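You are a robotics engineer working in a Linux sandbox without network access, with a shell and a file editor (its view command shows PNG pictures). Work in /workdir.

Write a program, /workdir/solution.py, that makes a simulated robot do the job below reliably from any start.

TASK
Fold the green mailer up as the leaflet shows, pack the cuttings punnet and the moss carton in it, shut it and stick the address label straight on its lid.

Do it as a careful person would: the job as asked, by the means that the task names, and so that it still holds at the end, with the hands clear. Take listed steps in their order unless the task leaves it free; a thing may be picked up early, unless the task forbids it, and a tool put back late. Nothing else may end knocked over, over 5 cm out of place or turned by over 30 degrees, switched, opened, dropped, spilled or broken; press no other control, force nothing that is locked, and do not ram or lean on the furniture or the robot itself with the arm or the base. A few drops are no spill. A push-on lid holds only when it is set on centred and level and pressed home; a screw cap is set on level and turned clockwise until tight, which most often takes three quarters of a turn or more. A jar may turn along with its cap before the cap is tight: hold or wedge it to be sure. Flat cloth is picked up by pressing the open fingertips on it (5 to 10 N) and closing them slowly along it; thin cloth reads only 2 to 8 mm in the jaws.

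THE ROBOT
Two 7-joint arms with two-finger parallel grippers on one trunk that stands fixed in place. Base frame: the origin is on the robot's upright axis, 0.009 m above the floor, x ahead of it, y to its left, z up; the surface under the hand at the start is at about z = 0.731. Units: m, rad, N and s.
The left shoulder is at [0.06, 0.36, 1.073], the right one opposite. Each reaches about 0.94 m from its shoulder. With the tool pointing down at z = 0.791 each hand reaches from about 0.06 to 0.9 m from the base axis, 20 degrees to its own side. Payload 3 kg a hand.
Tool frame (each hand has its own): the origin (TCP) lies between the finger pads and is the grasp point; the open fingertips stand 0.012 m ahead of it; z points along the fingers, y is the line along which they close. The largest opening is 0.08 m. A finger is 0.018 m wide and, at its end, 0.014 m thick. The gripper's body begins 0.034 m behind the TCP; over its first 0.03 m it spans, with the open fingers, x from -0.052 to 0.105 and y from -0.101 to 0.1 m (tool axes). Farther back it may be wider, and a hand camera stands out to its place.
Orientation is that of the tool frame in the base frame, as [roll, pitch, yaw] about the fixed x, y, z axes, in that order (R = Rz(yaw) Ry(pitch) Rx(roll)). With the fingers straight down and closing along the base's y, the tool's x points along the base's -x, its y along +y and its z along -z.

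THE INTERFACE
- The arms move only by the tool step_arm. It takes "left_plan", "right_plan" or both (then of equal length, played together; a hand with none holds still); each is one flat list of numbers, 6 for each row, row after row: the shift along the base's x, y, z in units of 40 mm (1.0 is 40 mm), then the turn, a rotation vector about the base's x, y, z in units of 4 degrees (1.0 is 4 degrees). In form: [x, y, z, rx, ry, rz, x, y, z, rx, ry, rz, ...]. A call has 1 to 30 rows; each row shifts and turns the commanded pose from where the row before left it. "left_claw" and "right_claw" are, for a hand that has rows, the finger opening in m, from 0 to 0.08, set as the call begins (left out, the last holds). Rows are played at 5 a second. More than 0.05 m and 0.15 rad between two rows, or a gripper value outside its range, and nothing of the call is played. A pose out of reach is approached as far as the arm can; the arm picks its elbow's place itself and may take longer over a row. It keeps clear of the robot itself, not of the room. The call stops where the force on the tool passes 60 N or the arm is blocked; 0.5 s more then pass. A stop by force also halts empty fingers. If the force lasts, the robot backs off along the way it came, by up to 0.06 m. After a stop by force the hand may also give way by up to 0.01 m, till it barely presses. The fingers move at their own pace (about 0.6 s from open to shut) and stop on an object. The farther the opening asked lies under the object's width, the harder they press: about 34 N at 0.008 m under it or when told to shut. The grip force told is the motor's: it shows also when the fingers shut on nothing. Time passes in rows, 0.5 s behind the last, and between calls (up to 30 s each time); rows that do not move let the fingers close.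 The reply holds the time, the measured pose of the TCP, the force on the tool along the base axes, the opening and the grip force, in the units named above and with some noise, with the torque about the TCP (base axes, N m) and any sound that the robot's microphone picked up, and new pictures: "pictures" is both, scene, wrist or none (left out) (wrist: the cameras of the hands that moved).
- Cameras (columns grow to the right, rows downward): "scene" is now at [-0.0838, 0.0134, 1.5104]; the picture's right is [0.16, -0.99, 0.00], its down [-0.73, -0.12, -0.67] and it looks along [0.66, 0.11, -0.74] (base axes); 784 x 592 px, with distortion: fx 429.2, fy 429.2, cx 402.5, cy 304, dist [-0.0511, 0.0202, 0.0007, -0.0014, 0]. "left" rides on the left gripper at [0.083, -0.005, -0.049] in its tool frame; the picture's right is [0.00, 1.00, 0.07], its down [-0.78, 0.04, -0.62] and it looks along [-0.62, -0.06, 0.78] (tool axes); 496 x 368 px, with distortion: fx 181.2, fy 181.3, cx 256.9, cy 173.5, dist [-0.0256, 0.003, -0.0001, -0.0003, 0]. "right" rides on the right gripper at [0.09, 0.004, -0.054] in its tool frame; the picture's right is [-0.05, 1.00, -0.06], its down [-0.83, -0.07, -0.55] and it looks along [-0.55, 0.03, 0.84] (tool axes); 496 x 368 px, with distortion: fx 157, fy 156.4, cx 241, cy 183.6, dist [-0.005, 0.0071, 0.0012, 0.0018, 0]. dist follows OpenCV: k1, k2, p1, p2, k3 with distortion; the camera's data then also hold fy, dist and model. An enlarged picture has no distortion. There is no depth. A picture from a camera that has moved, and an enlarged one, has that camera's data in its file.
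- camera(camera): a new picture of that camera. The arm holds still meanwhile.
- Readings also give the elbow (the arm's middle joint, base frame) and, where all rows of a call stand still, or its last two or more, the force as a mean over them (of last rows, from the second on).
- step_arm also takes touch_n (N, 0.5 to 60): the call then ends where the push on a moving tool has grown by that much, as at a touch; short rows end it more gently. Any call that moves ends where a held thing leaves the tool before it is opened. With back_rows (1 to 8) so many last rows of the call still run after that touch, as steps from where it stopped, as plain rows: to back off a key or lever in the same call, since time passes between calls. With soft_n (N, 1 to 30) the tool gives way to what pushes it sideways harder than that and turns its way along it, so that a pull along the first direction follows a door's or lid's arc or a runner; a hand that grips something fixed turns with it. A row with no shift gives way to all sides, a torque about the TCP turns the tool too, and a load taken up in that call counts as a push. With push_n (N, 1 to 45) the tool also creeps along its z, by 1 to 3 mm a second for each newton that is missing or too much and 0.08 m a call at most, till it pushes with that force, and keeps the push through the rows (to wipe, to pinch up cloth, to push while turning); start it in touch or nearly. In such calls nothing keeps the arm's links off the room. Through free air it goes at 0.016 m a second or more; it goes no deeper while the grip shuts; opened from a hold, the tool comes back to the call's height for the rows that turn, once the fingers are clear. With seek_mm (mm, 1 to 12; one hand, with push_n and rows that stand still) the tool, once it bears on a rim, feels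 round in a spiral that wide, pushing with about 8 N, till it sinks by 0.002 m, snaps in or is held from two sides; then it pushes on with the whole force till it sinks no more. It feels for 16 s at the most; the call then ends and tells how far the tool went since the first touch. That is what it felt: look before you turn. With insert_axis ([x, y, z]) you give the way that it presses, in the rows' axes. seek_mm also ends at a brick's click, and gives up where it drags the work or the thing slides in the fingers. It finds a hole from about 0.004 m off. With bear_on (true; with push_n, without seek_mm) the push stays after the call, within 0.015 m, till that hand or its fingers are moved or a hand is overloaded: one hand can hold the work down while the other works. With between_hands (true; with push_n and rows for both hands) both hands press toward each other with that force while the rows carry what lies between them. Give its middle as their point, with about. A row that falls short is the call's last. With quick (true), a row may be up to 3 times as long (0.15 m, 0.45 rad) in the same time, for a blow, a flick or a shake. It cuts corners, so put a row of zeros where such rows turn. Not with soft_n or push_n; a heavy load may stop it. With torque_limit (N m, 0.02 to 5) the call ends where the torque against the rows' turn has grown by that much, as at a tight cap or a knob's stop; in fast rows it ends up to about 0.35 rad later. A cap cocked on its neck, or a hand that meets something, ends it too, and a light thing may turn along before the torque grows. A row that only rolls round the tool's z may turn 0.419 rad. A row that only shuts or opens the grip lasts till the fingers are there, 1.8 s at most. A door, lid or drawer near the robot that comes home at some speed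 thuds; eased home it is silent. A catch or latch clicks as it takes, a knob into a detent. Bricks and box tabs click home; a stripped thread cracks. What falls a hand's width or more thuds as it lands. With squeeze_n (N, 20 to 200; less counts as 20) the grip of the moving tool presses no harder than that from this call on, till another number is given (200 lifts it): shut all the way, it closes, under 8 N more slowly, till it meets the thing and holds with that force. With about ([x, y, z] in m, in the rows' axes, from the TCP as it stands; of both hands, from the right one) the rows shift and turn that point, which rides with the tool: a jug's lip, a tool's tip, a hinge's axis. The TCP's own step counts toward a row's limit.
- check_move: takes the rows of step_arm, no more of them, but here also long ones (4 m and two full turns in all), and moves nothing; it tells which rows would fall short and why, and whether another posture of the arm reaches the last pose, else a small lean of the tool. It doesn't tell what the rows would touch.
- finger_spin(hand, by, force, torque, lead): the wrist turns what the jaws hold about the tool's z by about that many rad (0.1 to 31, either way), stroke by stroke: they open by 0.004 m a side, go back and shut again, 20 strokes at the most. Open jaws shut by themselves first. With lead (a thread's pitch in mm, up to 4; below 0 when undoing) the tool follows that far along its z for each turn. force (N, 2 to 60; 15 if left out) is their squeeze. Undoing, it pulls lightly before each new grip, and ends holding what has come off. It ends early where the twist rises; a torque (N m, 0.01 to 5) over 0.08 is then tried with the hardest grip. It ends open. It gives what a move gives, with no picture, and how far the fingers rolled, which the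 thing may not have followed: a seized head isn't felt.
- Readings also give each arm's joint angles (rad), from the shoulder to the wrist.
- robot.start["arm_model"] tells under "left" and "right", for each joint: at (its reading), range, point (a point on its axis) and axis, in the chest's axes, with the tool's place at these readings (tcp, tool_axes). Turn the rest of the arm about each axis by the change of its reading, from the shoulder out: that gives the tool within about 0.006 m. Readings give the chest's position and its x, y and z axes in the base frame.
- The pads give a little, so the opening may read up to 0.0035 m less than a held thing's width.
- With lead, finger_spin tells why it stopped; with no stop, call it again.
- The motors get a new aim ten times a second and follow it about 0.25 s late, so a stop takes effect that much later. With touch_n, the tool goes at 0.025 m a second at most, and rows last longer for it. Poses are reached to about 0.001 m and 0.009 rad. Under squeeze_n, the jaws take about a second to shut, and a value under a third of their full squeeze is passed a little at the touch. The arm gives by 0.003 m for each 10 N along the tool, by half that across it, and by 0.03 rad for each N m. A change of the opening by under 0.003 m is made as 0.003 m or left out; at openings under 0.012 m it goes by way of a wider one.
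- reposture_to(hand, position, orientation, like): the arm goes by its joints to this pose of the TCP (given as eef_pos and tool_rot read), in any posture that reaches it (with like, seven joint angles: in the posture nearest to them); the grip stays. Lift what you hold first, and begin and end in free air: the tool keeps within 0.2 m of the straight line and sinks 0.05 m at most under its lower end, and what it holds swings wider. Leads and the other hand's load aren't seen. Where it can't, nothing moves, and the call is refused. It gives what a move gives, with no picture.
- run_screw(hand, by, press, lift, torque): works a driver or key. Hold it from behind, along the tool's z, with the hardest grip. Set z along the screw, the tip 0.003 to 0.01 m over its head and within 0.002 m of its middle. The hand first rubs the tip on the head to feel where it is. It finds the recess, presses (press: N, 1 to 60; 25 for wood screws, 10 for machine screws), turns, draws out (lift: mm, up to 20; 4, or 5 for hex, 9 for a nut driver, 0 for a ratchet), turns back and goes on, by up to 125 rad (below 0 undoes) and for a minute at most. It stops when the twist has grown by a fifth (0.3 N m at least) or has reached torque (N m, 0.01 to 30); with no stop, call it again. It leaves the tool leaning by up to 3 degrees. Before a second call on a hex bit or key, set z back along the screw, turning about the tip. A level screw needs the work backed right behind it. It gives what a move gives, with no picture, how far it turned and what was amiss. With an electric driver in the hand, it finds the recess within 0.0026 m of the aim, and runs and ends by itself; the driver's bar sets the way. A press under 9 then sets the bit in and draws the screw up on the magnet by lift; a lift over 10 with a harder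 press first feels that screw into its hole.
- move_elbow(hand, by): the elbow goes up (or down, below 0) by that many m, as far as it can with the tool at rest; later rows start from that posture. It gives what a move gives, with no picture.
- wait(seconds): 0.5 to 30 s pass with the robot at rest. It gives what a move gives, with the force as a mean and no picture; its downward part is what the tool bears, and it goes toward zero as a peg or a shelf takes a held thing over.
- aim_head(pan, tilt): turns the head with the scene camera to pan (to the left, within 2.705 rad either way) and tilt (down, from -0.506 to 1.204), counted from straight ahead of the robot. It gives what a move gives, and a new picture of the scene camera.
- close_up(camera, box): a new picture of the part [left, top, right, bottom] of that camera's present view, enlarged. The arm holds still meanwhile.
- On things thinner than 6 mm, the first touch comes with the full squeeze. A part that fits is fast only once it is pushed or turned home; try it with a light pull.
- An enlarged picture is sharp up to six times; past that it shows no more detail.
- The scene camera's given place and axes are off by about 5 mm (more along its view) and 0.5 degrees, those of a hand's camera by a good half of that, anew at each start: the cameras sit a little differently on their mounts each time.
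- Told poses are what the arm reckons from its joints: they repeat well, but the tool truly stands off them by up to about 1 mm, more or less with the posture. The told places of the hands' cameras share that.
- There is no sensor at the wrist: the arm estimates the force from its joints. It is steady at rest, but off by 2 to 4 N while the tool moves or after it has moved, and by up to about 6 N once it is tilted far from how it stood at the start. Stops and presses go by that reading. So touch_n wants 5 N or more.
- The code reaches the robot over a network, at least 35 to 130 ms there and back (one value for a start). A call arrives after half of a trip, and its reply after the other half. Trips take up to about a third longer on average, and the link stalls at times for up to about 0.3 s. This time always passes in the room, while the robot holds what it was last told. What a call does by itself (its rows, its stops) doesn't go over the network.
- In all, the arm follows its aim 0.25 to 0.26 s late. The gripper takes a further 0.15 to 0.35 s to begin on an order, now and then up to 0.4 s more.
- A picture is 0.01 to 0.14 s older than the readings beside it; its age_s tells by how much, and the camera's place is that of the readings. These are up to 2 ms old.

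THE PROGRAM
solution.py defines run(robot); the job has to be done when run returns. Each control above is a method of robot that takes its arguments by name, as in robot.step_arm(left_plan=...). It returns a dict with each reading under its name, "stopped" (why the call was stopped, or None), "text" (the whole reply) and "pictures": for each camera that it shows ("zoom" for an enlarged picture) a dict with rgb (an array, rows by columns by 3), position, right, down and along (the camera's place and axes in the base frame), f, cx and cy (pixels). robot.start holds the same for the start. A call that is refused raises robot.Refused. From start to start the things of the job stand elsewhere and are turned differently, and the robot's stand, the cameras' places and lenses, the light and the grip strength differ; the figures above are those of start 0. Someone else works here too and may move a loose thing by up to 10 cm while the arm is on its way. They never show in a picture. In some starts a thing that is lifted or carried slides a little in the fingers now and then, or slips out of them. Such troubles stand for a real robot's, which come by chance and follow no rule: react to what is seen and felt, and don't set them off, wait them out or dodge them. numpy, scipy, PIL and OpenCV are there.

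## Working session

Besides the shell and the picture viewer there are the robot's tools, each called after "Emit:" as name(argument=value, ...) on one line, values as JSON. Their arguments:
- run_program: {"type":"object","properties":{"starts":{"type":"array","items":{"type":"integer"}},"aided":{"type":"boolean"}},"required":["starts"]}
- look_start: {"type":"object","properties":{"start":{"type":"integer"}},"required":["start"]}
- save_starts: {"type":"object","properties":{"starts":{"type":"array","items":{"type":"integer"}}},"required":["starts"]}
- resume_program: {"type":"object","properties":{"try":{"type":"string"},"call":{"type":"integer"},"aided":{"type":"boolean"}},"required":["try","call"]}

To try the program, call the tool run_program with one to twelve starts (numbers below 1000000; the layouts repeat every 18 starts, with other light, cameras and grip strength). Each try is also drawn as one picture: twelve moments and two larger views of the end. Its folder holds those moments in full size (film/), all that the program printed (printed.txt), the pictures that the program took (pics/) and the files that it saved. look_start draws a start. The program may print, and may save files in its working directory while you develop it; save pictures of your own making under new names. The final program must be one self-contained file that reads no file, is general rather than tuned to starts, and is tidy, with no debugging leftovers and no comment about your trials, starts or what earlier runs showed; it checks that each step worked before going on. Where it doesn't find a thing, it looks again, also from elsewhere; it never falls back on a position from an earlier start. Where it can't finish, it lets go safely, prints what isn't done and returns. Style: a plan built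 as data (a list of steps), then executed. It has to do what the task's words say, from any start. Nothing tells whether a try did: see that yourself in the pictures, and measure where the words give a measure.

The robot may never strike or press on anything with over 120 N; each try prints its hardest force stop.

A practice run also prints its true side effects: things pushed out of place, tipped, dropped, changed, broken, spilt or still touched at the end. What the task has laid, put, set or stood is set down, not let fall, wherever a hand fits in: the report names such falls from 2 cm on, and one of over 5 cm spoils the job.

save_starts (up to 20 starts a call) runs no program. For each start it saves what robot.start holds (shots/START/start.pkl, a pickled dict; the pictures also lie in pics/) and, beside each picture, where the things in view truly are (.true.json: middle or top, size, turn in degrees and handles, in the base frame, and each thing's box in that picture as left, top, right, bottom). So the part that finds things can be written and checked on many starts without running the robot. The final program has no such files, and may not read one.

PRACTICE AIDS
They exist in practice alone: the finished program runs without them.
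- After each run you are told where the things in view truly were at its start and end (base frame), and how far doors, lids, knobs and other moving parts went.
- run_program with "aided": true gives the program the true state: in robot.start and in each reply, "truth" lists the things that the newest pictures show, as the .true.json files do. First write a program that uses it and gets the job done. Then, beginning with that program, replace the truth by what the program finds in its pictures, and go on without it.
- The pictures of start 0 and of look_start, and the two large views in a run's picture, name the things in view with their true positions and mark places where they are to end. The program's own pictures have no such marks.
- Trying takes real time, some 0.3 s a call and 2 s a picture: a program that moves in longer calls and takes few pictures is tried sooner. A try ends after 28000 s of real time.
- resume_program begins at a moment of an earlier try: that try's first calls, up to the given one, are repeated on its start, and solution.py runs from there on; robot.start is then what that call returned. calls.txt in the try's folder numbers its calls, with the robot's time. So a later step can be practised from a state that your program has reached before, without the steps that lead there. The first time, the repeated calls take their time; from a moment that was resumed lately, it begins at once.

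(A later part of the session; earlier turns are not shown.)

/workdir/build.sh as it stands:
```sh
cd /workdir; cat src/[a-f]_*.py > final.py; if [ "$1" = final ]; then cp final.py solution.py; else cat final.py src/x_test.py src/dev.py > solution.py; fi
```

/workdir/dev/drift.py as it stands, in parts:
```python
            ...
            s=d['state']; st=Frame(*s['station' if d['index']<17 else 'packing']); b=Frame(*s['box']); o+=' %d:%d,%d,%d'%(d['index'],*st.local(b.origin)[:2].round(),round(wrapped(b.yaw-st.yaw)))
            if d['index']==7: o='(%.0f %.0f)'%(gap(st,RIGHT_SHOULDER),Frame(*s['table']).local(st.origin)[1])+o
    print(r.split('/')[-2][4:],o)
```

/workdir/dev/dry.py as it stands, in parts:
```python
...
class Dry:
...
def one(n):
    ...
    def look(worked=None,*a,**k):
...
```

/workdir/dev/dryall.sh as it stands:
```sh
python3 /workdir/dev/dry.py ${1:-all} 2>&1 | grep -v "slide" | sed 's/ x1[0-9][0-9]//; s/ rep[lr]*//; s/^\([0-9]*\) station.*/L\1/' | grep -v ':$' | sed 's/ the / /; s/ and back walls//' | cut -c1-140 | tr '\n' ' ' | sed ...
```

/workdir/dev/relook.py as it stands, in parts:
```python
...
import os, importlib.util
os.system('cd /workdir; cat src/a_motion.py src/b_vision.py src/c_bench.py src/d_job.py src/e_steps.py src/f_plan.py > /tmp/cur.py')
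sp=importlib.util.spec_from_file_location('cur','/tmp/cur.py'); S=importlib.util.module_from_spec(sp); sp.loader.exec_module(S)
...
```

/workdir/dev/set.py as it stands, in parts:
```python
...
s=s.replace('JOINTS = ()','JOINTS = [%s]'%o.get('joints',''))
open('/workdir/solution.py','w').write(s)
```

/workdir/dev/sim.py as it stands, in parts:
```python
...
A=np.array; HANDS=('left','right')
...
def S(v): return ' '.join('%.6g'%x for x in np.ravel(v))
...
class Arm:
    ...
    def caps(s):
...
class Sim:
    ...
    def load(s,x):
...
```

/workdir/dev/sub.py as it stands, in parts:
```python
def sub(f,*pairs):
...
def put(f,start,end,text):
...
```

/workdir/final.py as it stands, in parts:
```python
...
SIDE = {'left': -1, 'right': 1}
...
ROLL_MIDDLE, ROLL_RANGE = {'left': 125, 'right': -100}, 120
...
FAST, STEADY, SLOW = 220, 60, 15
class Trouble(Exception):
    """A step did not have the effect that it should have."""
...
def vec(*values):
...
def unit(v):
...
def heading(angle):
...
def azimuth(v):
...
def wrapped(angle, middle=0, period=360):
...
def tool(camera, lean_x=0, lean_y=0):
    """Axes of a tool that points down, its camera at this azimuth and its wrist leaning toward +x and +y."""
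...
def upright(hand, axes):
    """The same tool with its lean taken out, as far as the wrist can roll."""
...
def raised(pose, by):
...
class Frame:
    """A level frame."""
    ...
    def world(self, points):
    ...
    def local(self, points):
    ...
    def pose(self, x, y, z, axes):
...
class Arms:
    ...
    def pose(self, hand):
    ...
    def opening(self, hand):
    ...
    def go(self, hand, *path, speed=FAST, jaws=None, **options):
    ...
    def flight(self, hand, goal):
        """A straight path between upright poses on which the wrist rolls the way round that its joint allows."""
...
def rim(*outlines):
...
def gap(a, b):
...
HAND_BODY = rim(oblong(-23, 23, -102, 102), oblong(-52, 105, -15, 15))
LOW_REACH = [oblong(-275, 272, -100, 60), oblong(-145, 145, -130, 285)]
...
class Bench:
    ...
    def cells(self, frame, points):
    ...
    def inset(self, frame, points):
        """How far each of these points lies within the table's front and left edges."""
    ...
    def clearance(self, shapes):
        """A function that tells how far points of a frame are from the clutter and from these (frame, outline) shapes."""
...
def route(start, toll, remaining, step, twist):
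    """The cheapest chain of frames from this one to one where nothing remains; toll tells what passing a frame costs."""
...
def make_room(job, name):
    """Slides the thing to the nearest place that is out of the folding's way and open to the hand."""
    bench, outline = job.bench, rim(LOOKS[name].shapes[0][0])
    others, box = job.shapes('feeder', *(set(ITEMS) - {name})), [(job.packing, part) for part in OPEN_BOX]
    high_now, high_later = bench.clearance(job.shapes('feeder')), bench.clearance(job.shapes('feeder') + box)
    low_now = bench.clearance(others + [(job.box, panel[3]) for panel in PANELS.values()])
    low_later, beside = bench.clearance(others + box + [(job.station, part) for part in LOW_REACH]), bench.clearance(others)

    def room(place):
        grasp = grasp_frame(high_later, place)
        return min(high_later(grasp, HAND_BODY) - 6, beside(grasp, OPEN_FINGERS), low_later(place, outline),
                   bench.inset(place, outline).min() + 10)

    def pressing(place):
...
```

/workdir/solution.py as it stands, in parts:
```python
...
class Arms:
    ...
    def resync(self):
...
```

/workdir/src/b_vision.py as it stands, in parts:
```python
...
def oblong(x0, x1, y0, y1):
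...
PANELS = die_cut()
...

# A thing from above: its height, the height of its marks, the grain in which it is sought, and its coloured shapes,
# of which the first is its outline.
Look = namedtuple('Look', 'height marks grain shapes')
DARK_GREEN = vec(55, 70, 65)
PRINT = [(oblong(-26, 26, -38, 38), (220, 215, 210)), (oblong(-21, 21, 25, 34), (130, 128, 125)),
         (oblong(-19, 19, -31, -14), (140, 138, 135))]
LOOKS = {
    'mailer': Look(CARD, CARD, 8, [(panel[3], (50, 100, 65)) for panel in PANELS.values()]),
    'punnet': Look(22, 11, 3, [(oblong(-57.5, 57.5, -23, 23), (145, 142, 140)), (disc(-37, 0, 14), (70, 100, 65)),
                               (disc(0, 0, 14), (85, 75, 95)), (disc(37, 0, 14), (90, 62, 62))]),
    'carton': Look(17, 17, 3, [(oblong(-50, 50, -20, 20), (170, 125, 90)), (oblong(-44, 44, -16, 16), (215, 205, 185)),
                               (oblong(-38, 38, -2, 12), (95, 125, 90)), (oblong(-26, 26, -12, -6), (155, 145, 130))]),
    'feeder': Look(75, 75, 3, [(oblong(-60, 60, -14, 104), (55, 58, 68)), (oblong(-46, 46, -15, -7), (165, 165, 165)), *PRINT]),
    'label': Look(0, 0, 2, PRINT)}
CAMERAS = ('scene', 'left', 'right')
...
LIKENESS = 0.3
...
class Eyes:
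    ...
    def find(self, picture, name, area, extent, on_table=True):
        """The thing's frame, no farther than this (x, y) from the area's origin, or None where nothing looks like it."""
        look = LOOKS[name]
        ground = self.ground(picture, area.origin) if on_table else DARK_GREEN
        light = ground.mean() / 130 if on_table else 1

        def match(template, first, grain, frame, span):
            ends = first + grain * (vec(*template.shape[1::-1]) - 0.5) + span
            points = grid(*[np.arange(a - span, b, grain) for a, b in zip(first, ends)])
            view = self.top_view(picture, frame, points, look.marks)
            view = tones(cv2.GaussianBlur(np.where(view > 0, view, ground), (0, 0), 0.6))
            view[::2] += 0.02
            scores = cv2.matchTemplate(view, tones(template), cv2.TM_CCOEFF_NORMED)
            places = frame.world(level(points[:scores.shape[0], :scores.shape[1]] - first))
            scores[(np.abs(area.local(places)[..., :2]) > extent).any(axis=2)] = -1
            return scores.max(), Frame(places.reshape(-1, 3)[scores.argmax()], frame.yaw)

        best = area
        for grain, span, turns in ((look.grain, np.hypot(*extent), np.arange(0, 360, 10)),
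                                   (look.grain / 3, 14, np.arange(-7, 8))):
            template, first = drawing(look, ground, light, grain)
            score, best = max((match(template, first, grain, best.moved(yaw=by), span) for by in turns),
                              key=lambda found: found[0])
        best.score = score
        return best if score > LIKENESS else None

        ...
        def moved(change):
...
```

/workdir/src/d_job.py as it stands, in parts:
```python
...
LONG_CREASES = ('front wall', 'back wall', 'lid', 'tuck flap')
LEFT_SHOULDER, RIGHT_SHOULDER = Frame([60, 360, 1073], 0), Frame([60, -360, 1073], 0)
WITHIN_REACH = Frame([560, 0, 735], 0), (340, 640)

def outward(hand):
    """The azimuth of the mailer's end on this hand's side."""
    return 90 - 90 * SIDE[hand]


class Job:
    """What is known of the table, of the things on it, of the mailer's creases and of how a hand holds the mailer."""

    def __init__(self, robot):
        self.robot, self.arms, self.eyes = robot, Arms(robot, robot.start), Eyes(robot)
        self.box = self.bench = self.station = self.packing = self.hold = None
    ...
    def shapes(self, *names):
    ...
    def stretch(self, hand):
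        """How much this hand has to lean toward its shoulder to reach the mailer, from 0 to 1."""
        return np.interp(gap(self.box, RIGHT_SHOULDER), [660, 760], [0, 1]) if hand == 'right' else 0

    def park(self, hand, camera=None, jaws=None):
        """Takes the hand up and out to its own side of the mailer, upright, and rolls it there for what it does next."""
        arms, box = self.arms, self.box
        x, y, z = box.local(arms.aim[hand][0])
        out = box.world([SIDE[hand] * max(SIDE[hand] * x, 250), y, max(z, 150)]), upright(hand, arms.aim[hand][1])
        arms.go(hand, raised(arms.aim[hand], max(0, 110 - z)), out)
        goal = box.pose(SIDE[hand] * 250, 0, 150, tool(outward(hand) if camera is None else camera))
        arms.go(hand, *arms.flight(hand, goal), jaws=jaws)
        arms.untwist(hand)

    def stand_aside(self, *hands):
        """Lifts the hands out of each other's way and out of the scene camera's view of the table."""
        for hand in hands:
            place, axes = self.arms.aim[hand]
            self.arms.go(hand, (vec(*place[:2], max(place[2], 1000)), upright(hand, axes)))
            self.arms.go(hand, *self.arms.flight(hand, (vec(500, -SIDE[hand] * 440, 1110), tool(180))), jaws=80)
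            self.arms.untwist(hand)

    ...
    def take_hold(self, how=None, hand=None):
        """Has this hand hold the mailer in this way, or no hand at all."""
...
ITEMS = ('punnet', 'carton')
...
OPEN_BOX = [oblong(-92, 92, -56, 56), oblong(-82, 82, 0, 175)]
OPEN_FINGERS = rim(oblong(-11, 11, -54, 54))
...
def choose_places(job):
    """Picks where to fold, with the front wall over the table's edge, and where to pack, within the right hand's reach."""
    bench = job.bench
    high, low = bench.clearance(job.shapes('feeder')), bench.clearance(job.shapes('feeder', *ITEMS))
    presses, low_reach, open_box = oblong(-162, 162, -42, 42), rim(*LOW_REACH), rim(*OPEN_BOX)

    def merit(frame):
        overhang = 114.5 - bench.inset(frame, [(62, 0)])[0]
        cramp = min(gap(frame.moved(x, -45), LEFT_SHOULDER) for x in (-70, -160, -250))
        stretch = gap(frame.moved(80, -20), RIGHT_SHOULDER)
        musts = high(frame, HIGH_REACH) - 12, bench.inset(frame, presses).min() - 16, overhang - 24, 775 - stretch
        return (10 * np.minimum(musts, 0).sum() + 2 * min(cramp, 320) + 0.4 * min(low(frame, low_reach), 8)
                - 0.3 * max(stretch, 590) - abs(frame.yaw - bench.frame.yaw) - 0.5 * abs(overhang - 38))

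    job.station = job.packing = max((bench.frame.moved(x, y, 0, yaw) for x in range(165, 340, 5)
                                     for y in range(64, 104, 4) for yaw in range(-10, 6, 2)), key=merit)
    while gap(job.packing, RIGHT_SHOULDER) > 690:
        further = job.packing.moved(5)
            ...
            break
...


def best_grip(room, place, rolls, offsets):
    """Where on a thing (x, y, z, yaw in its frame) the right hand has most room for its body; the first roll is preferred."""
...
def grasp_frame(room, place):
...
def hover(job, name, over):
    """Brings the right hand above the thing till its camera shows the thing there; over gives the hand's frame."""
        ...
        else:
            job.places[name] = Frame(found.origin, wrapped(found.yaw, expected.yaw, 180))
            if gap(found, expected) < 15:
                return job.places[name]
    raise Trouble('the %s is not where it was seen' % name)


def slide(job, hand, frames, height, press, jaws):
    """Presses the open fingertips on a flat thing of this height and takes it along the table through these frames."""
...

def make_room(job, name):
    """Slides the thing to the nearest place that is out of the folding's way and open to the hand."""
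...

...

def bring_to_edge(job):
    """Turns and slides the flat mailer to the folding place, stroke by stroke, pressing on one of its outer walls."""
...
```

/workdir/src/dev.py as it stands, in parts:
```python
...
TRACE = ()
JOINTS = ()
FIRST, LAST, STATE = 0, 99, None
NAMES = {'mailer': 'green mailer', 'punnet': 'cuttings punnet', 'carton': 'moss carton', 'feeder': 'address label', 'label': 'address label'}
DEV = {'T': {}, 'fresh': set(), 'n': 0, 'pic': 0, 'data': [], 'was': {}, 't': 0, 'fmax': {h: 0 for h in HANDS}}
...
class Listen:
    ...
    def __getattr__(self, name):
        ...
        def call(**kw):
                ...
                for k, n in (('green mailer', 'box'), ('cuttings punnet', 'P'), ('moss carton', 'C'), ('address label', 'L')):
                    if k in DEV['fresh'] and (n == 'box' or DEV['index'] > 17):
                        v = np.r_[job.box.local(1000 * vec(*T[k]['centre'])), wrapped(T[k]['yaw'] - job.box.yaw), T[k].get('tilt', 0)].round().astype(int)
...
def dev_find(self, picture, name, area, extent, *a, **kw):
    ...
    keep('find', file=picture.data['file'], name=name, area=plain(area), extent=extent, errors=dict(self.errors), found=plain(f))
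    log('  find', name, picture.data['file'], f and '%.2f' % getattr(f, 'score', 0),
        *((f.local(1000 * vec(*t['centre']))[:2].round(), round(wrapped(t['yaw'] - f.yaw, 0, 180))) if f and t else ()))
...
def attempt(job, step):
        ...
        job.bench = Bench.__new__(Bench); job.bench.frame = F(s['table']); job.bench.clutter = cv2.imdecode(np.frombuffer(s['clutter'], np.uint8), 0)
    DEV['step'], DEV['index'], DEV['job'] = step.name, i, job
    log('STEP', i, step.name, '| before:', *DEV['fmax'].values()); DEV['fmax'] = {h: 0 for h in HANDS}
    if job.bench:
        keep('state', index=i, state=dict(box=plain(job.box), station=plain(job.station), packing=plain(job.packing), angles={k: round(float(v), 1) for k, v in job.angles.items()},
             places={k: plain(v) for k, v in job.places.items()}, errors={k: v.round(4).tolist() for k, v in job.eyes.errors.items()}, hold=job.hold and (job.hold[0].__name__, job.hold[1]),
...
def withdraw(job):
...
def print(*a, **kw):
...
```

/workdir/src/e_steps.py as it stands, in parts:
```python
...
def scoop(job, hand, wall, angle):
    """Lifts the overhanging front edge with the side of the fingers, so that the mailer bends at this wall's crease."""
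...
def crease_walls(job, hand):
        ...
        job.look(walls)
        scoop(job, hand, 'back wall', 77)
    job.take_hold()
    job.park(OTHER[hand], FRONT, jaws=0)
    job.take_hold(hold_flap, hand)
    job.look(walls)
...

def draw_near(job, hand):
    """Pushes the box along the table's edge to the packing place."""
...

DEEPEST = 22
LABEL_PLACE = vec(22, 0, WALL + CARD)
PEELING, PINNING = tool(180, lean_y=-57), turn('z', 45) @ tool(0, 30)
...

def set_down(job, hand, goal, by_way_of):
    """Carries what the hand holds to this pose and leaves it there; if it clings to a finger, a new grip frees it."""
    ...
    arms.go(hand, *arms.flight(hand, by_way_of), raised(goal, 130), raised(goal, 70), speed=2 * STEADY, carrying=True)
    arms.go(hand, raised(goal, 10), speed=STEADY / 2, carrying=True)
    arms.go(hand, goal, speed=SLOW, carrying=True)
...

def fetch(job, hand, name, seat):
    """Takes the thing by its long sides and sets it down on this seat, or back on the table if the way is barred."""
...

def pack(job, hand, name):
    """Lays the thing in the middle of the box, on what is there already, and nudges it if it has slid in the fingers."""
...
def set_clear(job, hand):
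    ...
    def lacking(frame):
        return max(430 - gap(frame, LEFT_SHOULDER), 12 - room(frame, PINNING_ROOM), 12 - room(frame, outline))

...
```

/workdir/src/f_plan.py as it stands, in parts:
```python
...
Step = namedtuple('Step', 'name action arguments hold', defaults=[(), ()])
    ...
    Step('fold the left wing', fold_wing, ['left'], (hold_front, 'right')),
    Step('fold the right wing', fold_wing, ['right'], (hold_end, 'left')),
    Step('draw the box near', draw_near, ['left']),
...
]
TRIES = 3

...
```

```bash
cd /workdir; cat > dev/near.py <<'E'
import sys,pickle; sys.path[:0]=['/workdir','/workdir/dev']
import numpy as np
from sim import Arm,A
st=pickle.load(open('/workdir/shots/10/start.pkl','rb'))
arm={h:Arm(st['arm_model'][h],A(st['chest position'])) for h in('left','right')}
def near(ql,qr):
    arm['left'].q,arm['right'].q=A(ql),A(qr)
    cl,cr=(arm[h].caps() for h in arm)
    pl,pr=(A([np.linspace(v[0],v[1],9) for v in c.values()]) for c in(cl,cr)); rr=A([v[2] for v in cl.values()])
    D=np.linalg.norm(pl[:,None,:,None]-pr[None,:,None],axis=-1).min((2,3))-rr[:,None]-rr
    return [(round(1000*D.ravel()[k]),list(cl)[k//len(cl)],list(cl)[k%len(cl)]) for k in np.argsort(D.ravel())[:3]]
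if __name__=='__main__':
    for t in np.linspace(0,1,5): print(near([-0.59,0.66,0.61,2.27,-0.3,1.02,0.42],A([1.23,0.76,-0.17,2.07,-0.99,-0.04,0.4])*(1-t)+t*A([1.02,0.65,-0.01,2.05,-0.92,0.09,0.19])))
    print(arm['left'].rg)
E
python3 dev/near.py; cat runs/047_start10/printed.txt | cut -c1-600; grep -h "STEP 7" runs/04[67]*/log.txt | sed 's/.*before://' | tr '\n' ';'; ls runs/047_start10/pics | sed -n 18,30p | tr '\n' ' '
```

```text
[(93, 'body', 'body'), (100, 'cam', 'body'), (139, 'side-', 'side-')]
[(80, 'body', 'body'), (87, 'cam', 'body'), (123, 'cam', 'cam')]
[(70, 'body', 'body'), (77, 'cam', 'body'), (106, 'cam', 'cam')]
[(63, 'body', 'body'), (70, 'cam', 'body'), (92, 'cam', 'cam')]
[(60, 'body', 'body'), (68, 'cam', 'body'), (79, 'cam', 'cam')]
[[-2.86234  2.86234]
 [-1.72788  1.72788]
 [-2.86234  2.86234]
 [ 0.10472  3.03687]
 [-2.86234  2.86234]
 [-0.57596  3.12414]
 [-3.64774  2.07694]]
Could not make room at the punnet: the right hand felt nothing under it
Could not crease the front and back walls: stopped in row 10 (left hand): the force on the tool passed its limit at 60 N (the readings are from after the stop); the commanded pose is now the measured one
The mailer is folded, packed, shut and labelled.
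 27 30; 28 18; 28 24; 24 19; 23 33; 27 24; 31 21; 26 25; 25 28; 24 31; 31 23; 32 28; 24 34; 24 23; 31 19; 25 29; 24 16; 26 30;019_scene.png 020_scene.json 020_scene.png 021_scene.json 021_scene.png 025_right.json 025_right.png 040_right.json 040_right.png 043_right.json 043_right.png 054_right.json 054_right.png 
```

```bash
cd /workdir; sed -n '/STEP 22/,$p' runs/047_start7/log.txt | cut -c1-140; grep -h "find label" runs/04[67]*/log.txt | awk '{print $6,$7,$8,$9,$10}' | tr '\n' ';'
```

```text
482 858s STEP 22 stick the label on | before: 2 3
487 861s   look 132 0.88  rlw=94(85) 
491 866s   find label 136_zoom 0.80 [ 0. -0.] 0
499 885s   find label 138_zoom None
515 924s STEP 23 press the label down | before: 6 11
520 926s   look 139 0.79  rlw=94(85) 
522 926s   find label 143_zoom 0.72 [-1.  0.] -1
546 964s   look 144 0.79 d=-0.1,-0.3,-0.1 rlw=85? 
548 964s   find label 148_zoom 0.66 [ 1. -1.] -1
548 964s !! Could not press the label down: the label is not straight
560 981s   look 149 0.77 d=0.3,-1.0,0.1 
562 981s   find label 153_zoom 0.72 [-1.  1.] -1
586 1021s   look 154 0.79 d=0.3,-0.7,-0.0 
588 1021s   find label 158_zoom 0.72 [-1.  1.] -1
592 1029s !! The mailer is folded, packed, shut and labelled.
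592 1029s END
0.81 [-2. -1.] 0 ;None    ;0.73 [-1. 1.] 0 ;0.73 [-1. -0.] 0 ;0.79 [-2. -0.] 0 ;None    ;0.70 [-1. 0.] 0 ;0.70 [-1. 1.] 0 ;0.83 [ 0. -1.] -1;None    ;0.67 [-0. -0.] -1 ;0.67 [-1. -0.] -1 ;0.79 [-3. -0.] -1 ;None    ;0.68 [-2. 1.] -1 ;0.68 [-3. 1.] -1 ;0.74 [-1. -1.] -1 ;None    ;0.76 [-1. 2.] 0 ;0.76 [-1. 1.] 0 ;0.81 [ 0. -2.] 0;None    ;0.72 [-1. -2.] -1 ;0.72 [-0. -1.] -1 ;0.85 [-1. -1.] 0 ;None    ;0.85 [-1. 1.] -1 ;0.85 [-2. 1.] -1 ;0.80 [-2. 0.] 1 ;None    ;0.71 [-1. 2.] -1 ;0.71 [-0. 2.] -1 ;0.80 [-0. -2.] 0 ;None    ;0.75 [-1. 0.] -1 ;0.75 [-1. 0.] 0 ;0.81 [-3. -2.] 0 ;None    ;0.68 [-0. 1.] 0 ;0.68 [-0. 0.] 0 ;0.79 [-3. -3.] 1 ;None    ;0.80 [-0. 1.] 0 ;0.80 [-1. 1.] 0 ;0.80 [ 0. -0.] 0;None    ;0.72 [-1. 0.] -1 ;0.66 [ 1. -1.] -1;0.72 [-1. 1.] -1 ;0.72 [-1. 1.] -1 ;0.81 [-1. -3.] 0 ;None    ;0.79 [-0. -1.] -1 ;0.78 [-1. 0.] -1 ;0.79 [-1. -1.] -1 ;None    ;0.73 [-2. 2.] -1 ;0.73 [-1. 1.] 0 ;
```

```bash
cd /workdir/dev; python3 - <<'E'
from sub import *
sub('b_vision.py',
"""# A thing from above: its height, the height of its marks, the grain in which it is sought, and its coloured shapes,
# of which the first is its outline.
Look = namedtuple('Look', 'height marks grain shapes')""",
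"""# A thing from above: its height, the height of its marks, the grain in which it is sought, its coloured shapes,
# of which the first is its outline, and the turn after which that outline is the same again.
Look = namedtuple('Look', 'height marks grain shapes period', defaults=[180])""",
"for panel in PANELS.values()]),\n    'punnet'","for panel in PANELS.values()], 360),\n    'punnet'",
"""(55, 58, 68)), (oblong(-46, 46, -15, -7), (165, 165, 165)), *PRINT]),""",
"""(55, 58, 68)), (oblong(-46, 46, -15, -7), (165, 165, 165)),
                               *PRINT], 360),""",
"""        best.score = score
        return best if score > LIKENESS else None""",
"""        return Frame(best.origin, wrapped(best.yaw, area.yaw, look.period)) if score > LIKENESS else None""")
sub('dev.py',"f and '%.2f' % getattr(f, 'score', 0),","bool(f),")
sub('d_job.py',
"""LEFT_SHOULDER, RIGHT_SHOULDER = Frame([60, 360, 1073], 0), Frame([60, -360, 1073], 0)
""","""SHOULDER = {'left': Frame([60, 360, 1073], 0), 'right': Frame([60, -360, 1073], 0)}
EASY_REACH = 750
""",
"""    return 90 - 90 * SIDE[hand]
""","""    return 90 - 90 * SIDE[hand]


def relaxed(hand, place, axes):
    \"\"\"The upright pose nearest to this one in which the arm is not stretched.\"\"\"
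    out = (place - SHOULDER[hand].origin) * [1, 1, 0]
    return place - max(0, np.linalg.norm(out) - EASY_REACH) * unit(out), upright(hand, axes)
""",
"gap(self.box, RIGHT_SHOULDER)","gap(self.box, SHOULDER[hand])",
"[660, 760], [0, 1]) if hand == 'right' else 0","[660, 760], [0, 1])",
"out = box.world([SIDE[hand] * max(SIDE[hand] * x, 250), y, max(z, 150)]), upright(hand, arms.aim[hand][1])",
"out = relaxed(hand, box.world([SIDE[hand] * max(SIDE[hand] * x, 250), y, max(z, 150)]), arms.aim[hand][1])",
"self.arms.go(hand, (vec(*place[:2], max(place[2], 1000)), upright(hand, axes)))",
"self.arms.go(hand, relaxed(hand, vec(*place[:2], max(place[2], 1000)), axes))",
"frame.moved(x, -45), LEFT_SHOULDER)","frame.moved(x, -45), SHOULDER['left'])",
"frame.moved(80, -20), RIGHT_SHOULDER)","frame.moved(80, -20), SHOULDER['right'])",
"gap(job.packing, RIGHT_SHOULDER)","gap(job.packing, SHOULDER['right'])",
"""            job.places[name] = Frame(found.origin, wrapped(found.yaw, expected.yaw, 180))
            if gap(found, expected) < 15:
                return job.places[name]""","""            job.places[name] = found
            if gap(found, expected) < 15:
                return found""")
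put('d_job.py','def make_room','def bring_to_edge','''def make_room(job, name, flat=True):
    """Slides the thing to the nearest place that is open to the hand, and out of the folding's way while the mailer is flat."""
    bench, outline = job.bench, rim(LOOKS[name].shapes[0][0])
    feeder, others = job.shapes('feeder'), job.shapes('feeder', *(set(ITEMS) - {name}))
    box = [(job.packing if flat else job.box, part) for part in OPEN_BOX]
    high_now = high_later = bench.clearance(feeder + box)
    low_now = low_later = beside = bench.clearance(others + box)
    if flat:
        high_now, beside = bench.clearance(feeder), bench.clearance(others)
        low_now = bench.clearance(others + [(job.box, panel[3]) for panel in PANELS.values()])
        low_later = bench.clearance(others + box + [(job.station, part) for part in LOW_REACH])

    def room(place):
        grasp = grasp_frame(high_later, place)
        return min(high_later(grasp, HAND_BODY) - 6, beside(grasp, OPEN_FINGERS), low_later(place, outline),
                   bench.inset(place, outline).min() + 10)

    def pressing(place):
        return best_grip(high_now, place, *(([90, 0], [0]) if flat else ([90, 0, 45, 135], [0, -25, 25])))

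    def toll(place, grip):
        hand = place.moved(*grip)
        tight = min(low_now(place, outline), high_now(hand, HAND_BODY), bench.inset(place, outline).min() + 10)
        return max(0, 10 - tight) + max(0, abs(hand.yaw - ROLL_MIDDLE['right']) - ROLL_RANGE)

    for _ in range(4):
        if room(job.places[name]) >= 0:
            return
        start = hover(job, name, lambda place: place.moved(*pressing(place)))
        grip = pressing(start)
        places = route(start, lambda place: toll(place, grip), lambda place: 10 - room(place), 10, 5)
        jaws = 56 if abs(heading(grip[3])[1]) > 0.9 and not grip[0] else 14
        slide(job, 'right', [place.moved(*grip) for place in places], LOOKS[name].height, 3, jaws)
        job.places[name] = places[-1]
        hover(job, name, lambda place: place.moved(*pressing(place)))
    raise Trouble('the %s does not slide out of the way' % name)


''')
sub('e_steps.py',
"""        scoop(job, hand, 'back wall', 77)
    job.take_hold()""","""        scoop(job, hand, 'back wall', 77)
    # Once it is let go, the lid's weight tips the mailer back, which takes the flaps a little away from the edge.
    job.take_hold()
    job.box = job.box.moved(0, 8)""",
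"gap(frame, LEFT_SHOULDER)","gap(frame, SHOULDER['left'])",
"""def draw_near(job, hand):""",'''def turn_back(job, hand):
    """Takes the box back to the folding place by the wall in the hand, if its right wing has drifted out of reach."""
    place, axes = job.arms.aim[hand]
    if gap(job.box.moved(330, 109), SHOULDER['right']) > EASY_REACH:
        job.arms.go(hand, job.station.pose(*job.box.local(place), job.box.axes.T @ axes), speed=SLOW)
        job.box = job.station


def draw_near(job, hand):''',
"DEEPEST = 22\n","DEEPEST, CARRYING = 22, 45\n")
put('e_steps.py','def set_down','    arms.go(hand, raised(goal, 10), speed=STEADY / 2','''def set_down(job, hand, way, goal):
    """Carries what the hand holds along the way to this pose and leaves it there; if it clings to a finger, a new grip frees it."""
    arms, eyes, width = job.arms, job.eyes, job.arms.opening(hand)
    arms.go(hand, way[0], speed=STEADY, carrying=True)
    arms.go(hand, *way[1:], raised(goal, 130), raised(goal, 70), speed=2 * STEADY, carrying=True)
''')
put('e_steps.py','def fetch','def pack','''def way_to_box(job, name, start, middle):
    """The right hand's poses that take the thing, whose middle lies so far along the hand's x, over bare table to the box's end."""
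    bench, outline, box = job.bench, rim(LOOKS[name].shapes[0][0]), [(job.box, part) for part in OPEN_BOX]
    high, low = bench.clearance(box), bench.clearance(job.shapes('feeder', *(set(ITEMS) - {name})) + box)
    end = Frame(job.box.world([168, 0, 0]), wrapped(job.box.yaw, ROLL_MIDDLE['right']))

    def toll(place):
        tight = min(low(place, outline) - 10, high(place.moved(-middle), HAND_BODY), bench.inset(place, outline).min() - 15)
        return max(0, 15 - tight)

    places = route(start.moved(middle), toll, lambda place: 1.3 * (np.hypot(gap(place, end), 2 * (place.yaw - end.yaw)) - 20), 16, 7.9)
    return [place.pose(-middle, 0, CARRYING, tool(0)) for place in (*places, end)] + [end.pose(-middle, 0, 150, tool(0))]


def fetch(job, hand, name, seat):
    """Takes the thing by its long sides and sets it down on this seat, or back on the table if the way is barred."""
    arms, height = job.arms, LOOKS[name].height
    room = job.bench.clearance(job.shapes('feeder') + [(job.box, part) for part in OPEN_BOX])
    place = hover(job, name, lambda seen: grasp_frame(room, seen))
    make_room(job, name, flat=False)
    if job.places[name] is not place:
        place = hover(job, name, lambda seen: grasp_frame(room, seen))
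    frame = grasp_frame(room, place)
    grasp, middle = frame.pose(0, 0, height - 12, tool(0)), frame.local(place.origin)[0]
    way = way_to_box(job, name, frame, middle)
    arms.go(hand, *arms.flight(hand, raised(grasp, 90)), raised(grasp, 45))
    if arms.go(hand, grasp, speed=STEADY / 2, touch_n=8):
        raise Trouble('the fingers came down on something')
    arms.grip(hand, 0, squeeze_n=20)
    if not 30 < arms.grip(hand, 0) < 52:
        arms.grip(hand, 76)
        raise Trouble('the %s is not between the fingers' % name)
    try:
        set_down(job, hand, way, seat.pose(-middle, 0, max(height - 12, DEEPEST - job.box.local(seat.origin)[2]), tool(0)))
    except Trouble:
        under = Frame([*arms.aim[hand][0][:2], place.origin[2]], azimuth(arms.aim[hand][1][:, 0]))
        if arms.grip(hand, 0) > 30:
            arms.go(hand, under.pose(0, 0, 150, tool(0)), speed=STEADY, carrying=True)
            set_down(job, hand, arms.flight(hand, raised(grasp, 140)), grasp)
        else:
            job.places[name] = under
        raise
    job.places[name] = seat


''')
sub('f_plan.py',"    Step('fold the right wing'","    Step('turn the box back', turn_back, ['right'], (hold_front, 'right')),\n    Step('fold the right wing'","TRIES = 3","TRIES = 4")
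E
cat sub.py; cd ..; sed -i "s/RIGHT_SHOULDER/SHOULDER['right']/g" dev/dry.py dev/drift.py; grep -l SHOULDER dev/*.py; sed -i "s/DEV\['index'\] > 17/DEV['index'] > 18/" src/dev.py; time sh dev/dryall.sh all
```

```text
def sub(f,*pairs):
    f='/workdir/src/'+f; s=open(f).read()
    for a,b in zip(pairs[::2],pairs[1::2]):
        assert s.count(a)==1,(s.count(a),a); s=s.replace(a,b)
    open(f,'w').write(s)
def put(f,start,end,text):
    f='/workdir/src/'+f; s=open(f).read(); a=s.index(start); b=s.index(end,a+1) if end else len(s); open(f,'w').write(s[:a]+text+s[b:])
dev/drift.py
dev/dry.py
L0 L1 crease front: near(0.01,side-/body) L2 TROUBLE pack punnet there is no room on the table L3 TROUBLE pack punnet there is no room on the table L4 make room at carton: feeder(4,block) fold right ears in: feeder(9,body) TROUBLE pack punnet there is no room on the table L5 make room at punnet: feeder(7,block) 13s cpu L6 make room at punnet: feeder(9,block) fold right ears in: feeder(7,wrist) L7 crease front: near(-0.0,side-/body) L8 L9 TROUBLE pack punnet there is no room on the table L10 roll left wall in: near(0.007,side-/side+) L11 TROUBLE pack punnet there is no room on the table L12 bring mailer to the edge: feeder(6,body) pack punnet: feeder(6,body) L13 TROUBLE pack punnet there is no room on the table L14 make room at carton: feeder(9,block) TROUBLE pack punnet there is no room on the table L15 fold right ears in: feeder(7,wrist) TROUBLE pack punnet there is no room on the table L16 make room at punnet: feeder(8,cam) crease front: near(0.007,side-/body) stick label on: near(0.008,wrist/body) L17 make room at punnet: feeder(5,body) TROUBLE pack punnet there is no room on the table 
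real	1m38.599s
user	3m4.183s
sys	0m0.989s
```

```bash
cd /workdir; cat > /tmp/dbg.py <<'E'
import sys; sys.path[:0]=['/workdir/dev']
import dry; from dry import *
R=S.route
def route(start,toll,rem,step,twist):
    n=[0]
    def t(f): n[0]+=1; return toll(f)
    try: r=R(start,t,rem,step,twist)
    except Trouble: print('fail',step,start.origin.round(),start.yaw,toll(start),rem(start)); raise
    if step==16: print(n[0],[(*f.origin[:2].round().astype(int).tolist(),round(f.yaw),round(toll(f))) for f in r])
    return r
S.route=route
for n in eval(sys.argv[1]): one(n)
E
python3 /tmp/dbg.py 0,2
```

```text
117 [(589, -63, -128, 3), (576, -53, -120, 0), (574, -31, -112, 0), (561, -21, -104, 0), (561, -21, -96, 0), (561, -21, -88, 0), (548, -11, -81, 0)]
227 [(621, -229, -178, 0), (620, -213, -170, 0), (620, -197, -162, 0), (619, -181, -154, 0), (619, -165, -146, 0), (618, -149, -138, 0), (602, -134, -131, 0), (601, -118, -123, 0), (601, -102, -115, 0), (584, -86, -107, 0), (583, -70, -99, 0), (583, -54, -91, 0), (566, -39, -83, 0), (566, -23, -83, 0), (565, -7, -75, 0)]
fail 16 [540. -66. 746.] -139.0 0 241.0578300897018
```

```bash
cd /workdir/dev; python3 - <<'E'
from sub import *
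sub('e_steps.py',"bench.clearance(job.shapes('feeder', *(set(ITEMS) - {name})) + box)\n    end","bench.clearance(job.shapes('feeder') + box)\n    end",
"""        return max(0, 15 - tight)

    places = route(start.moved(middle), toll, lambda place: 1.3 * (np.hypot(gap(place, end), 2 * (place.yaw - end.yaw)) - 20), 16, 7.9)
""","""        return max(0, 15 - tight) / 4

    def remaining(place):
        return 1.3 * (np.hypot(gap(place, end), 2 * (place.yaw - end.yaw)) - 20)

    places = route(start.moved(middle), toll, remaining, 16, 7.9)
""","over bare table to the box's end","low over the table to the box's end")
E
cd ..; python3 dev/dry.py all v > /tmp/dry.txt; grep -c slide /tmp/dry.txt; grep -n "pack\|TROUBLE\|turn the box" /tmp/dry.txt | grep -v station; python3 /tmp/dbg.py "range(18)" | python3 -c "
import sys
for l in sys.stdin:
    n,r=l.split(' ',1); r=eval(r); print(n,len(r),max(p[3] for p in r),end=' | ')"
```

```text
40
52:  pack the punnet: r(0.056,4) feeder(11,body)
71:  pack the punnet: feeder(6,body)
102:  pack the punnet: wall(4,body)
117 7 1 | 227 15 0 | 1335 29 1 | 147 13 5 | 152 10 0 | 50 4 0 | 253 20 0 | 132 8 0 | 268 13 1 | 67 5 5 | 2361 11 6 | 1071 18 1 | 264 10 7 | 620 18 1 | 130 7 3 | 152 16 0 | 197 12 1 | 165 11 0 | 1298 31 1 | 98 10 0 | 215 12 6 | 647 24 0 | 224 21 0 | 118 8 0 | 178 12 6 | 515 24 0 | 216 20 0 | 143 9 1 | 713 18 2 | 97 7 6 | 21008 23 6 | 8821 21 4 | 243 13 6 | 278 21 0 | 312 23 0 | 169 9 1 | 
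```

```bash
cd /workdir; sed -n '48,53p;66,72p;96,104p' /tmp/dry.txt; TR="pack the punnet" python3 dev/dry.py 9 | cut -c1-150 | grep " r " ; TR="pack the punnet" python3 dev/dry.py 17 | cut -c1-150 | grep " r " | head -8
```

```text
    slide left 71,182,61 > 63,125,73 > 60,84,84
  tune the cameras: repl
  crease the front and back walls: x136
  raise the front wall: x170
  pack the punnet: r(0.056,4) feeder(11,body)
    slide left 195,87,444 > 196,107,444 > 196,117,444
    slide left 342,109,199 > 161,71,139 > 55,72,83
  bring the mailer to the edge: feeder(6,body)
  tune the cameras: repl
  crease the front and back walls: x133
  raise the front wall: x167
  pack the punnet: feeder(6,body)
    slide left 215,80,83 > 215,110,83 > 215,130,83
  crease the front and back walls: near(0.007,side-/body)
  stick the label on: near(0.008,wrist/body)
17 station 220,76,0 (665) pack +0 (665) 779s 372 calls
    slide right 723,243,-184 > 733,233,-184 > 733,223,-184
  make room at the punnet: feeder(5,body)
    slide left 373,164,81 > 366,104,81 > 340,76,87
  pack the punnet: wall(4,body)
  stick the label on: x157
    r [250   0 162] [-0.  0.  1.] cam-96 [ 1.  -0.  -0.3  2.6 -0.   0.6 -0.8] (0.449, 4)  
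    r [561  42 112] [0. 0. 1.] cam-174 [ 0.4 -0.1 -0.6  2.9 -0.2  0.3 -0.1] (0.143, 4)  
    r [561  42  67] [0. 0. 1.] cam-174 [ 0.5  0.1 -0.5  2.9  0.3  0.2 -0.4] (0.149, 4)  
    r [561  42  22] [0. 0. 1.] cam-174 [ 0.2  0.3 -0.1  2.8  0.7  0.1 -0.7] (0.178, 4)  (11, 'body')
    r [561  42  22] [0. 0. 1.] cam-174 [ 0.2  0.3 -0.1  2.8  0.7  0.1 -0.7] (0.244, 4)  (11, 'body')
    r [561  42  22] [0. 0. 1.] cam-174 [ 0.2  0.3 -0.1  2.8  0.7  0.1 -0.7] (0.245, 4)  (11, 'body')
    r [561  42  57] [0. 0. 1.] cam-174 [ 0.5  0.2 -0.4  2.8  0.4  0.2 -0.5] (0.188, 4)  (14, 'body')
    r [198   0  57] [-0.  0.  1.] cam-95 [ 0.9  0.4 -0.1  2.4  0.1  0.3 -0.8] (0.056, 4)  
    r [ 20   2 104] [-0.  0.  1.] cam-96 [ 1.   0.5 -0.   1.9  0.   0.7 -0.5] (0.597, 4)  
    r [20  2 44] [-0.  0.  1.] cam-96 [ 1.   0.7 -0.   1.9  0.   0.6 -0.5] (1.056, 2)  
    r [20  2 34] [-0.  0.  1.] cam-96 [ 1.   0.7 -0.   1.9  0.   0.6 -0.5] (1.034, 2)  
    r [20  2 34] [-0.  0.  1.] cam-96 [ 1.   0.7 -0.   1.9  0.   0.6 -0.5] (1.034, 2)  
    r [20  2 42] [-0.  0.  1.] cam-96 [ 1.   0.7 -0.   1.9  0.   0.6 -0.5] (1.04, 2)  
    r [ 20   2 104] [-0.  0.  1.] cam-96 [ 1.   0.5 -0.   1.9  0.   0.7 -0.5] (1.074, 2)  
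    r [-10 -10 162] [-0.  0.  1.] cam-96 [ 1.   0.5 -0.   1.8  0.   0.8 -0.5] (1.17, 4)  
    r [250 -10 162] [-0.  0.  1.] cam-96 [ 0.9 -0.  -0.1  2.6 -0.   0.6 -0.7] (0.427, 4)  
    r [250   0 162] [-0.  0.  1.] cam-96 [ 0.9 -0.  -0.2  2.6 -0.   0.6 -0.8] (0.449, 4)  
    r [250   0 162] [ 0. -0.  1.] cam-93 [ 0.8  0.1 -0.2  2.5  0.1  0.6 -1. ] (0.585, 4)  
    r [503 139 112] [ 0. -0.  1.] cam-94 [ 0.4  0.4 -0.3  2.3  0.2  0.5 -1.7] (0.574, 4)  
    r [503 139  67] [ 0. -0.  1.] cam-94 [ 0.3  0.5 -0.3  2.3  0.3  0.4 -1.7] (0.764, 4)  
    r [503 139  22] [ 0. -0.  1.] cam-94 [ 0.3  0.6 -0.2  2.2  0.3  0.4 -1.7] (0.788, 4)  
    r [503 139  22] [ 0. -0.  1.] cam-94 [ 0.3  0.6 -0.2  2.2  0.3  0.4 -1.7] (0.82, 4)  
    r [503 139  22] [ 0. -0.  1.] cam-94 [ 0.3  0.6 -0.2  2.2  0.3  0.4 -1.7] (0.82, 4)  
    r [503 139  57] [ 0. -0.  1.] cam-94 [ 0.3  0.5 -0.2  2.2  0.3  0.4 -1.7] (0.79, 4)  
    r [126   1 163] [ 0. -0.  1.] cam-93 [ 1.   0.3 -0.2  2.2  0.1  0.7 -0.9] (0.464, 4)  
```

```bash
cd /workdir/dev; python3 - <<'E'
from sub import *
put('e_steps.py','def way_to_box','def fetch','''def way_to_box(job, name, start, middle):
    """The right hand's poses that take the thing, whose middle lies so far along the hand's x, to above the box's end.

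    The way leads low over the table in front of the feeder, and rises where it comes near that.
    """
    bench, feeder = job.bench, job.shapes('feeder')
    load = np.vstack([rim(LOOKS[name].shapes[0][0]) + (middle, 0), OPEN_FINGERS])
    behind = Frame(job.places['feeder'].world([0, 45, 0]), bench.frame.yaw), oblong(-20, 20, 90, 300)
    high, low = bench.clearance([behind] + [(job.box, part) for part in OPEN_BOX]), bench.clearance(feeder)
    end = Frame(job.box.world([170 - middle, 0, 0]), wrapped(job.box.yaw, ROLL_MIDDLE['right']))

    def toll(hand):
        tight = min(max(low(hand, load), 0), bench.inset(hand, [(middle, 0)])[0] - 30, gap(hand, SHOULDER['right']) - 300)
        return max(0, 15 - high(hand, HAND_BODY)) / 2 + max(0, 20 - tight) / 8

    places = route(start, toll, lambda hand: 1.3 * (np.hypot(gap(hand, end), 2 * (hand.yaw - end.yaw)) - 20), 16, 7.9)
    return [*(hand.pose(0, 0, np.interp(low(hand, load), [5, 15], [110, 45]), tool(0)) for hand in (*places, end)),
            end.pose(0, 0, 150, tool(0))]


''')
sub('e_steps.py',"DEEPEST, CARRYING = 22, 45","DEEPEST = 22")
E
cd ..; python3 dev/dry.py all v > /tmp/dry.txt; grep -c slide /tmp/dry.txt; grep -n "pack\|TROUBLE\|turn the box" /tmp/dry.txt | grep -v station
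cat > /tmp/dbg.py <<'E'
import sys; sys.path[:0]=['/workdir/dev']
import dry; from dry import *
W=S.way_to_box
def go(n):
    im=[]
    def w(job,name,start,middle):
        t=time.time(); r=W(job,name,start,middle); b=job.bench
        if not im: im.append(np.dstack([255-80*b.clutter]*3)); im[0][:100]=220
        def d(f,o,c): cv2.polylines(im[0],[b.cells(f,o).astype(np.int32)],True,c)
        for f,o in job.shapes('feeder')+[(job.box,p) for p in OPEN_BOX]: d(f,o,(0,0,0))
        for p,R in r[::2]: d(Frame(p,azimuth(R[:,0])).moved(middle),LOOKS[name].shapes[0][0],(0,0,255) if p[2]>start.origin[2]+50 else (0,160,0) if name=='punnet' else (255,120,0))
        print(n,'%.1f'%(time.time()-t),end=' | ',flush=True); return r
    S.way_to_box=w; one(n); return im[0][240:85:-1,130:400]
ims=Pool(2,maxtasksperchild=1).map(go,range(18),1)
cv2.imwrite('/tmp/m.png',np.vstack([np.hstack((ims+ims[:2])[i:i+5]) for i in range(0,20,5)]))
E
python3 /tmp/dbg.py
```

```text
40
52:  pack the punnet: r(0.04,4) feeder(11,body)
71:  pack the punnet: feeder(6,body)
102:  pack the punnet: wall(4,body)
1 0.1 | 1 0.0 | 0 0.0 | 0 0.0 | 2 0.0 | 2 0.0 | 3 0.0 | 3 0.0 | 4 0.0 | 4 0.0 | 6 0.1 | 6 0.4 | 5 0.2 | 5 0.4 | 7 0.0 | 7 0.0 | 8 0.0 | 8 0.0 | 9 0.2 | 9 0.0 | 10 0.0 | 10 0.1 | 11 0.1 | 11 0.0 | 12 0.0 | 12 0.1 | 13 0.0 | 13 0.0 | 14 0.0 | 14 0.0 | 15 1.3 | 15 0.7 | 16 0.0 | 16 0.1 | 17 0.1 | 17 0.0 | 
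```

View /tmp/m.png

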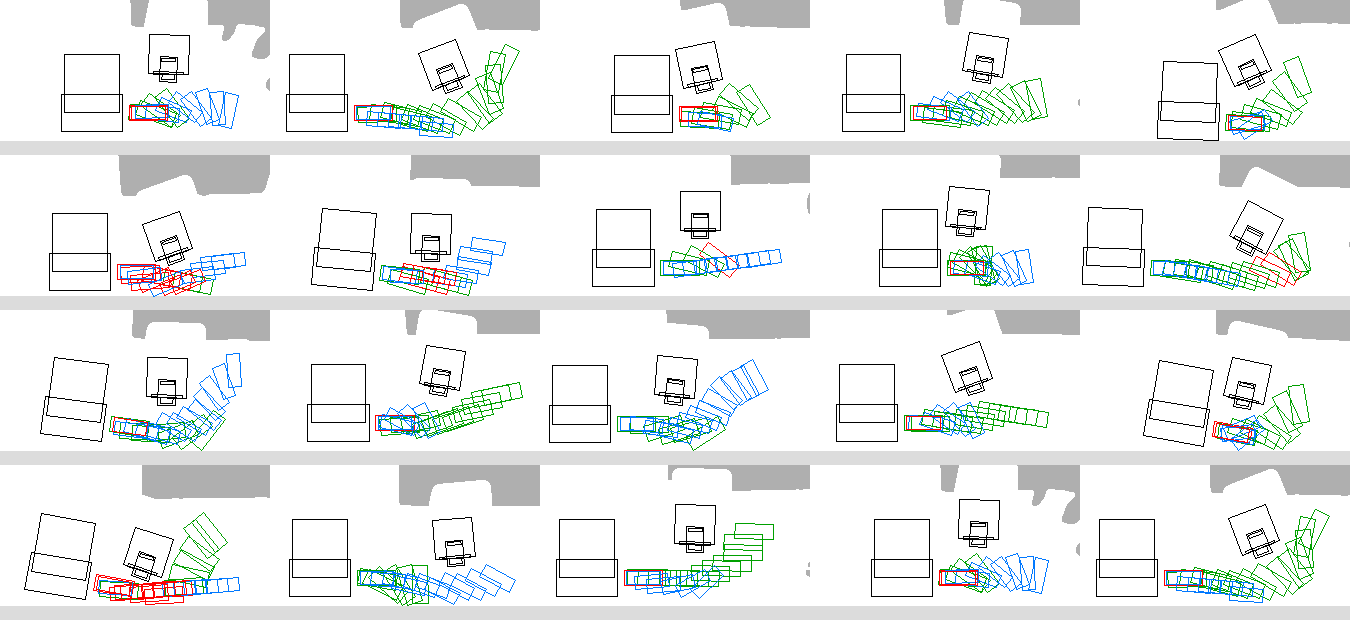

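```bash
cd /workdir/dev; python3 - <<'E'
from sub import *
put('e_steps.py',"        tight = min(max(low(hand, load), 0)","    places = route(start, toll","""        lacks = (15 - high(hand, HAND_BODY), min(20 - low(hand, load), 40) / 6, 50 - bench.inset(hand, [(middle, 0)])[0],
                 (310 - gap(hand, SHOULDER['right'])) / 6)
        return np.maximum(lacks, 0).sum() / 4

""")
E
cd ..; python3 dev/dry.py 5,6,9,15,16 v | grep -n "pack\|TROUBLE\|turn the box" ; sed -i 's/range(18),1)/[5,6,9,15,16],1)/; s/range(0,20,5)/[0]/' /tmp/dbg.py; sed -i "s/print(n,'%.1f'%(time.time()-t)/print(n,round(min(gap(Frame(p,0),SHOULDER['right']) for p,_ in r)),'%.1f'%(time.time()-t)/" /tmp/dbg.py; python3 /tmp/dbg.py
```

```text
1:5 station 250,64,0 (757) pack +85 (687) 811s 382 calls
8:6 station 240,80,-6 (745) pack +75 (688) 798s 380 calls
14:9 station 180,80,-2 (651) pack +0 (651) 809s 387 calls
21:  pack the punnet: r(0.043,4) feeder(11,body)
24:15 station 185,96,-10 (766) pack +85 (688) 792s 376 calls
31:16 station 230,76,0 (673) pack +0 (673) 784s 372 calls
6 499 0.1 | 6 521 0.2 | 9 310 0.1 | 9 386 0.0 | 5 429 0.1 | 5 455 0.2 | 15 414 0.7 | 15 381 0.3 | 16 460 0.0 | 16 403 0.0 | 
```

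View /tmp/m.png

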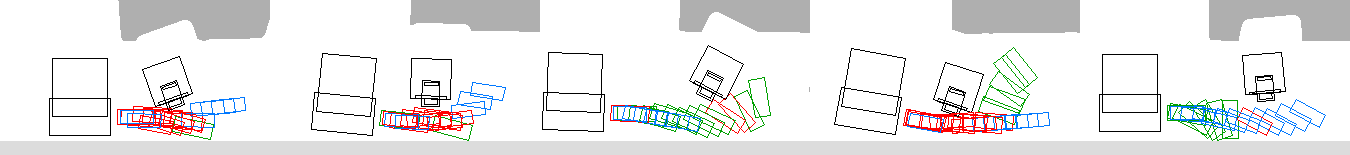

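```bash
cd /workdir/dev; python3 - <<'E'
from sub import *
sub('e_steps.py',"(310 - gap(hand, SHOULDER['right'])) / 6","(330 - gap(hand, SHOULDER['right'])) / 2")
sub('dev.py',"JOINTS = ()\n","JOINTS = ()\nWITHDRAW = 0\n","""    DEV['step'], DEV['index'], DEV['job'] = step.name, i, job
""","""    DEV['step'], DEV['index'], DEV['job'] = step.name, i, job
    if i == FIRST and WITHDRAW:
        job.arms.resync(); withdraw(job)
""")
s=open('/workdir/dev/set.py').read().replace("open('/workdir/solution.py','w')","s=s.replace('WITHDRAW = 0','WITHDRAW = %s'%o.get('withdraw',0))\nopen('/workdir/solution.py','w')")
open('/workdir/dev/set.py','w').write(s)
E
cd ..; python3 dev/dry.py 9 | grep pack; python3 dev/set.py first=20 last=21 was=19 from=047_start14 fix=0 withdraw=1 trace=20
```

```text
9 station 180,80,-2 (651) pack +0 (651) 809s 387 calls
  pack the punnet: feeder(11,body)
resume 047_start14 call 432 pack the carton
```

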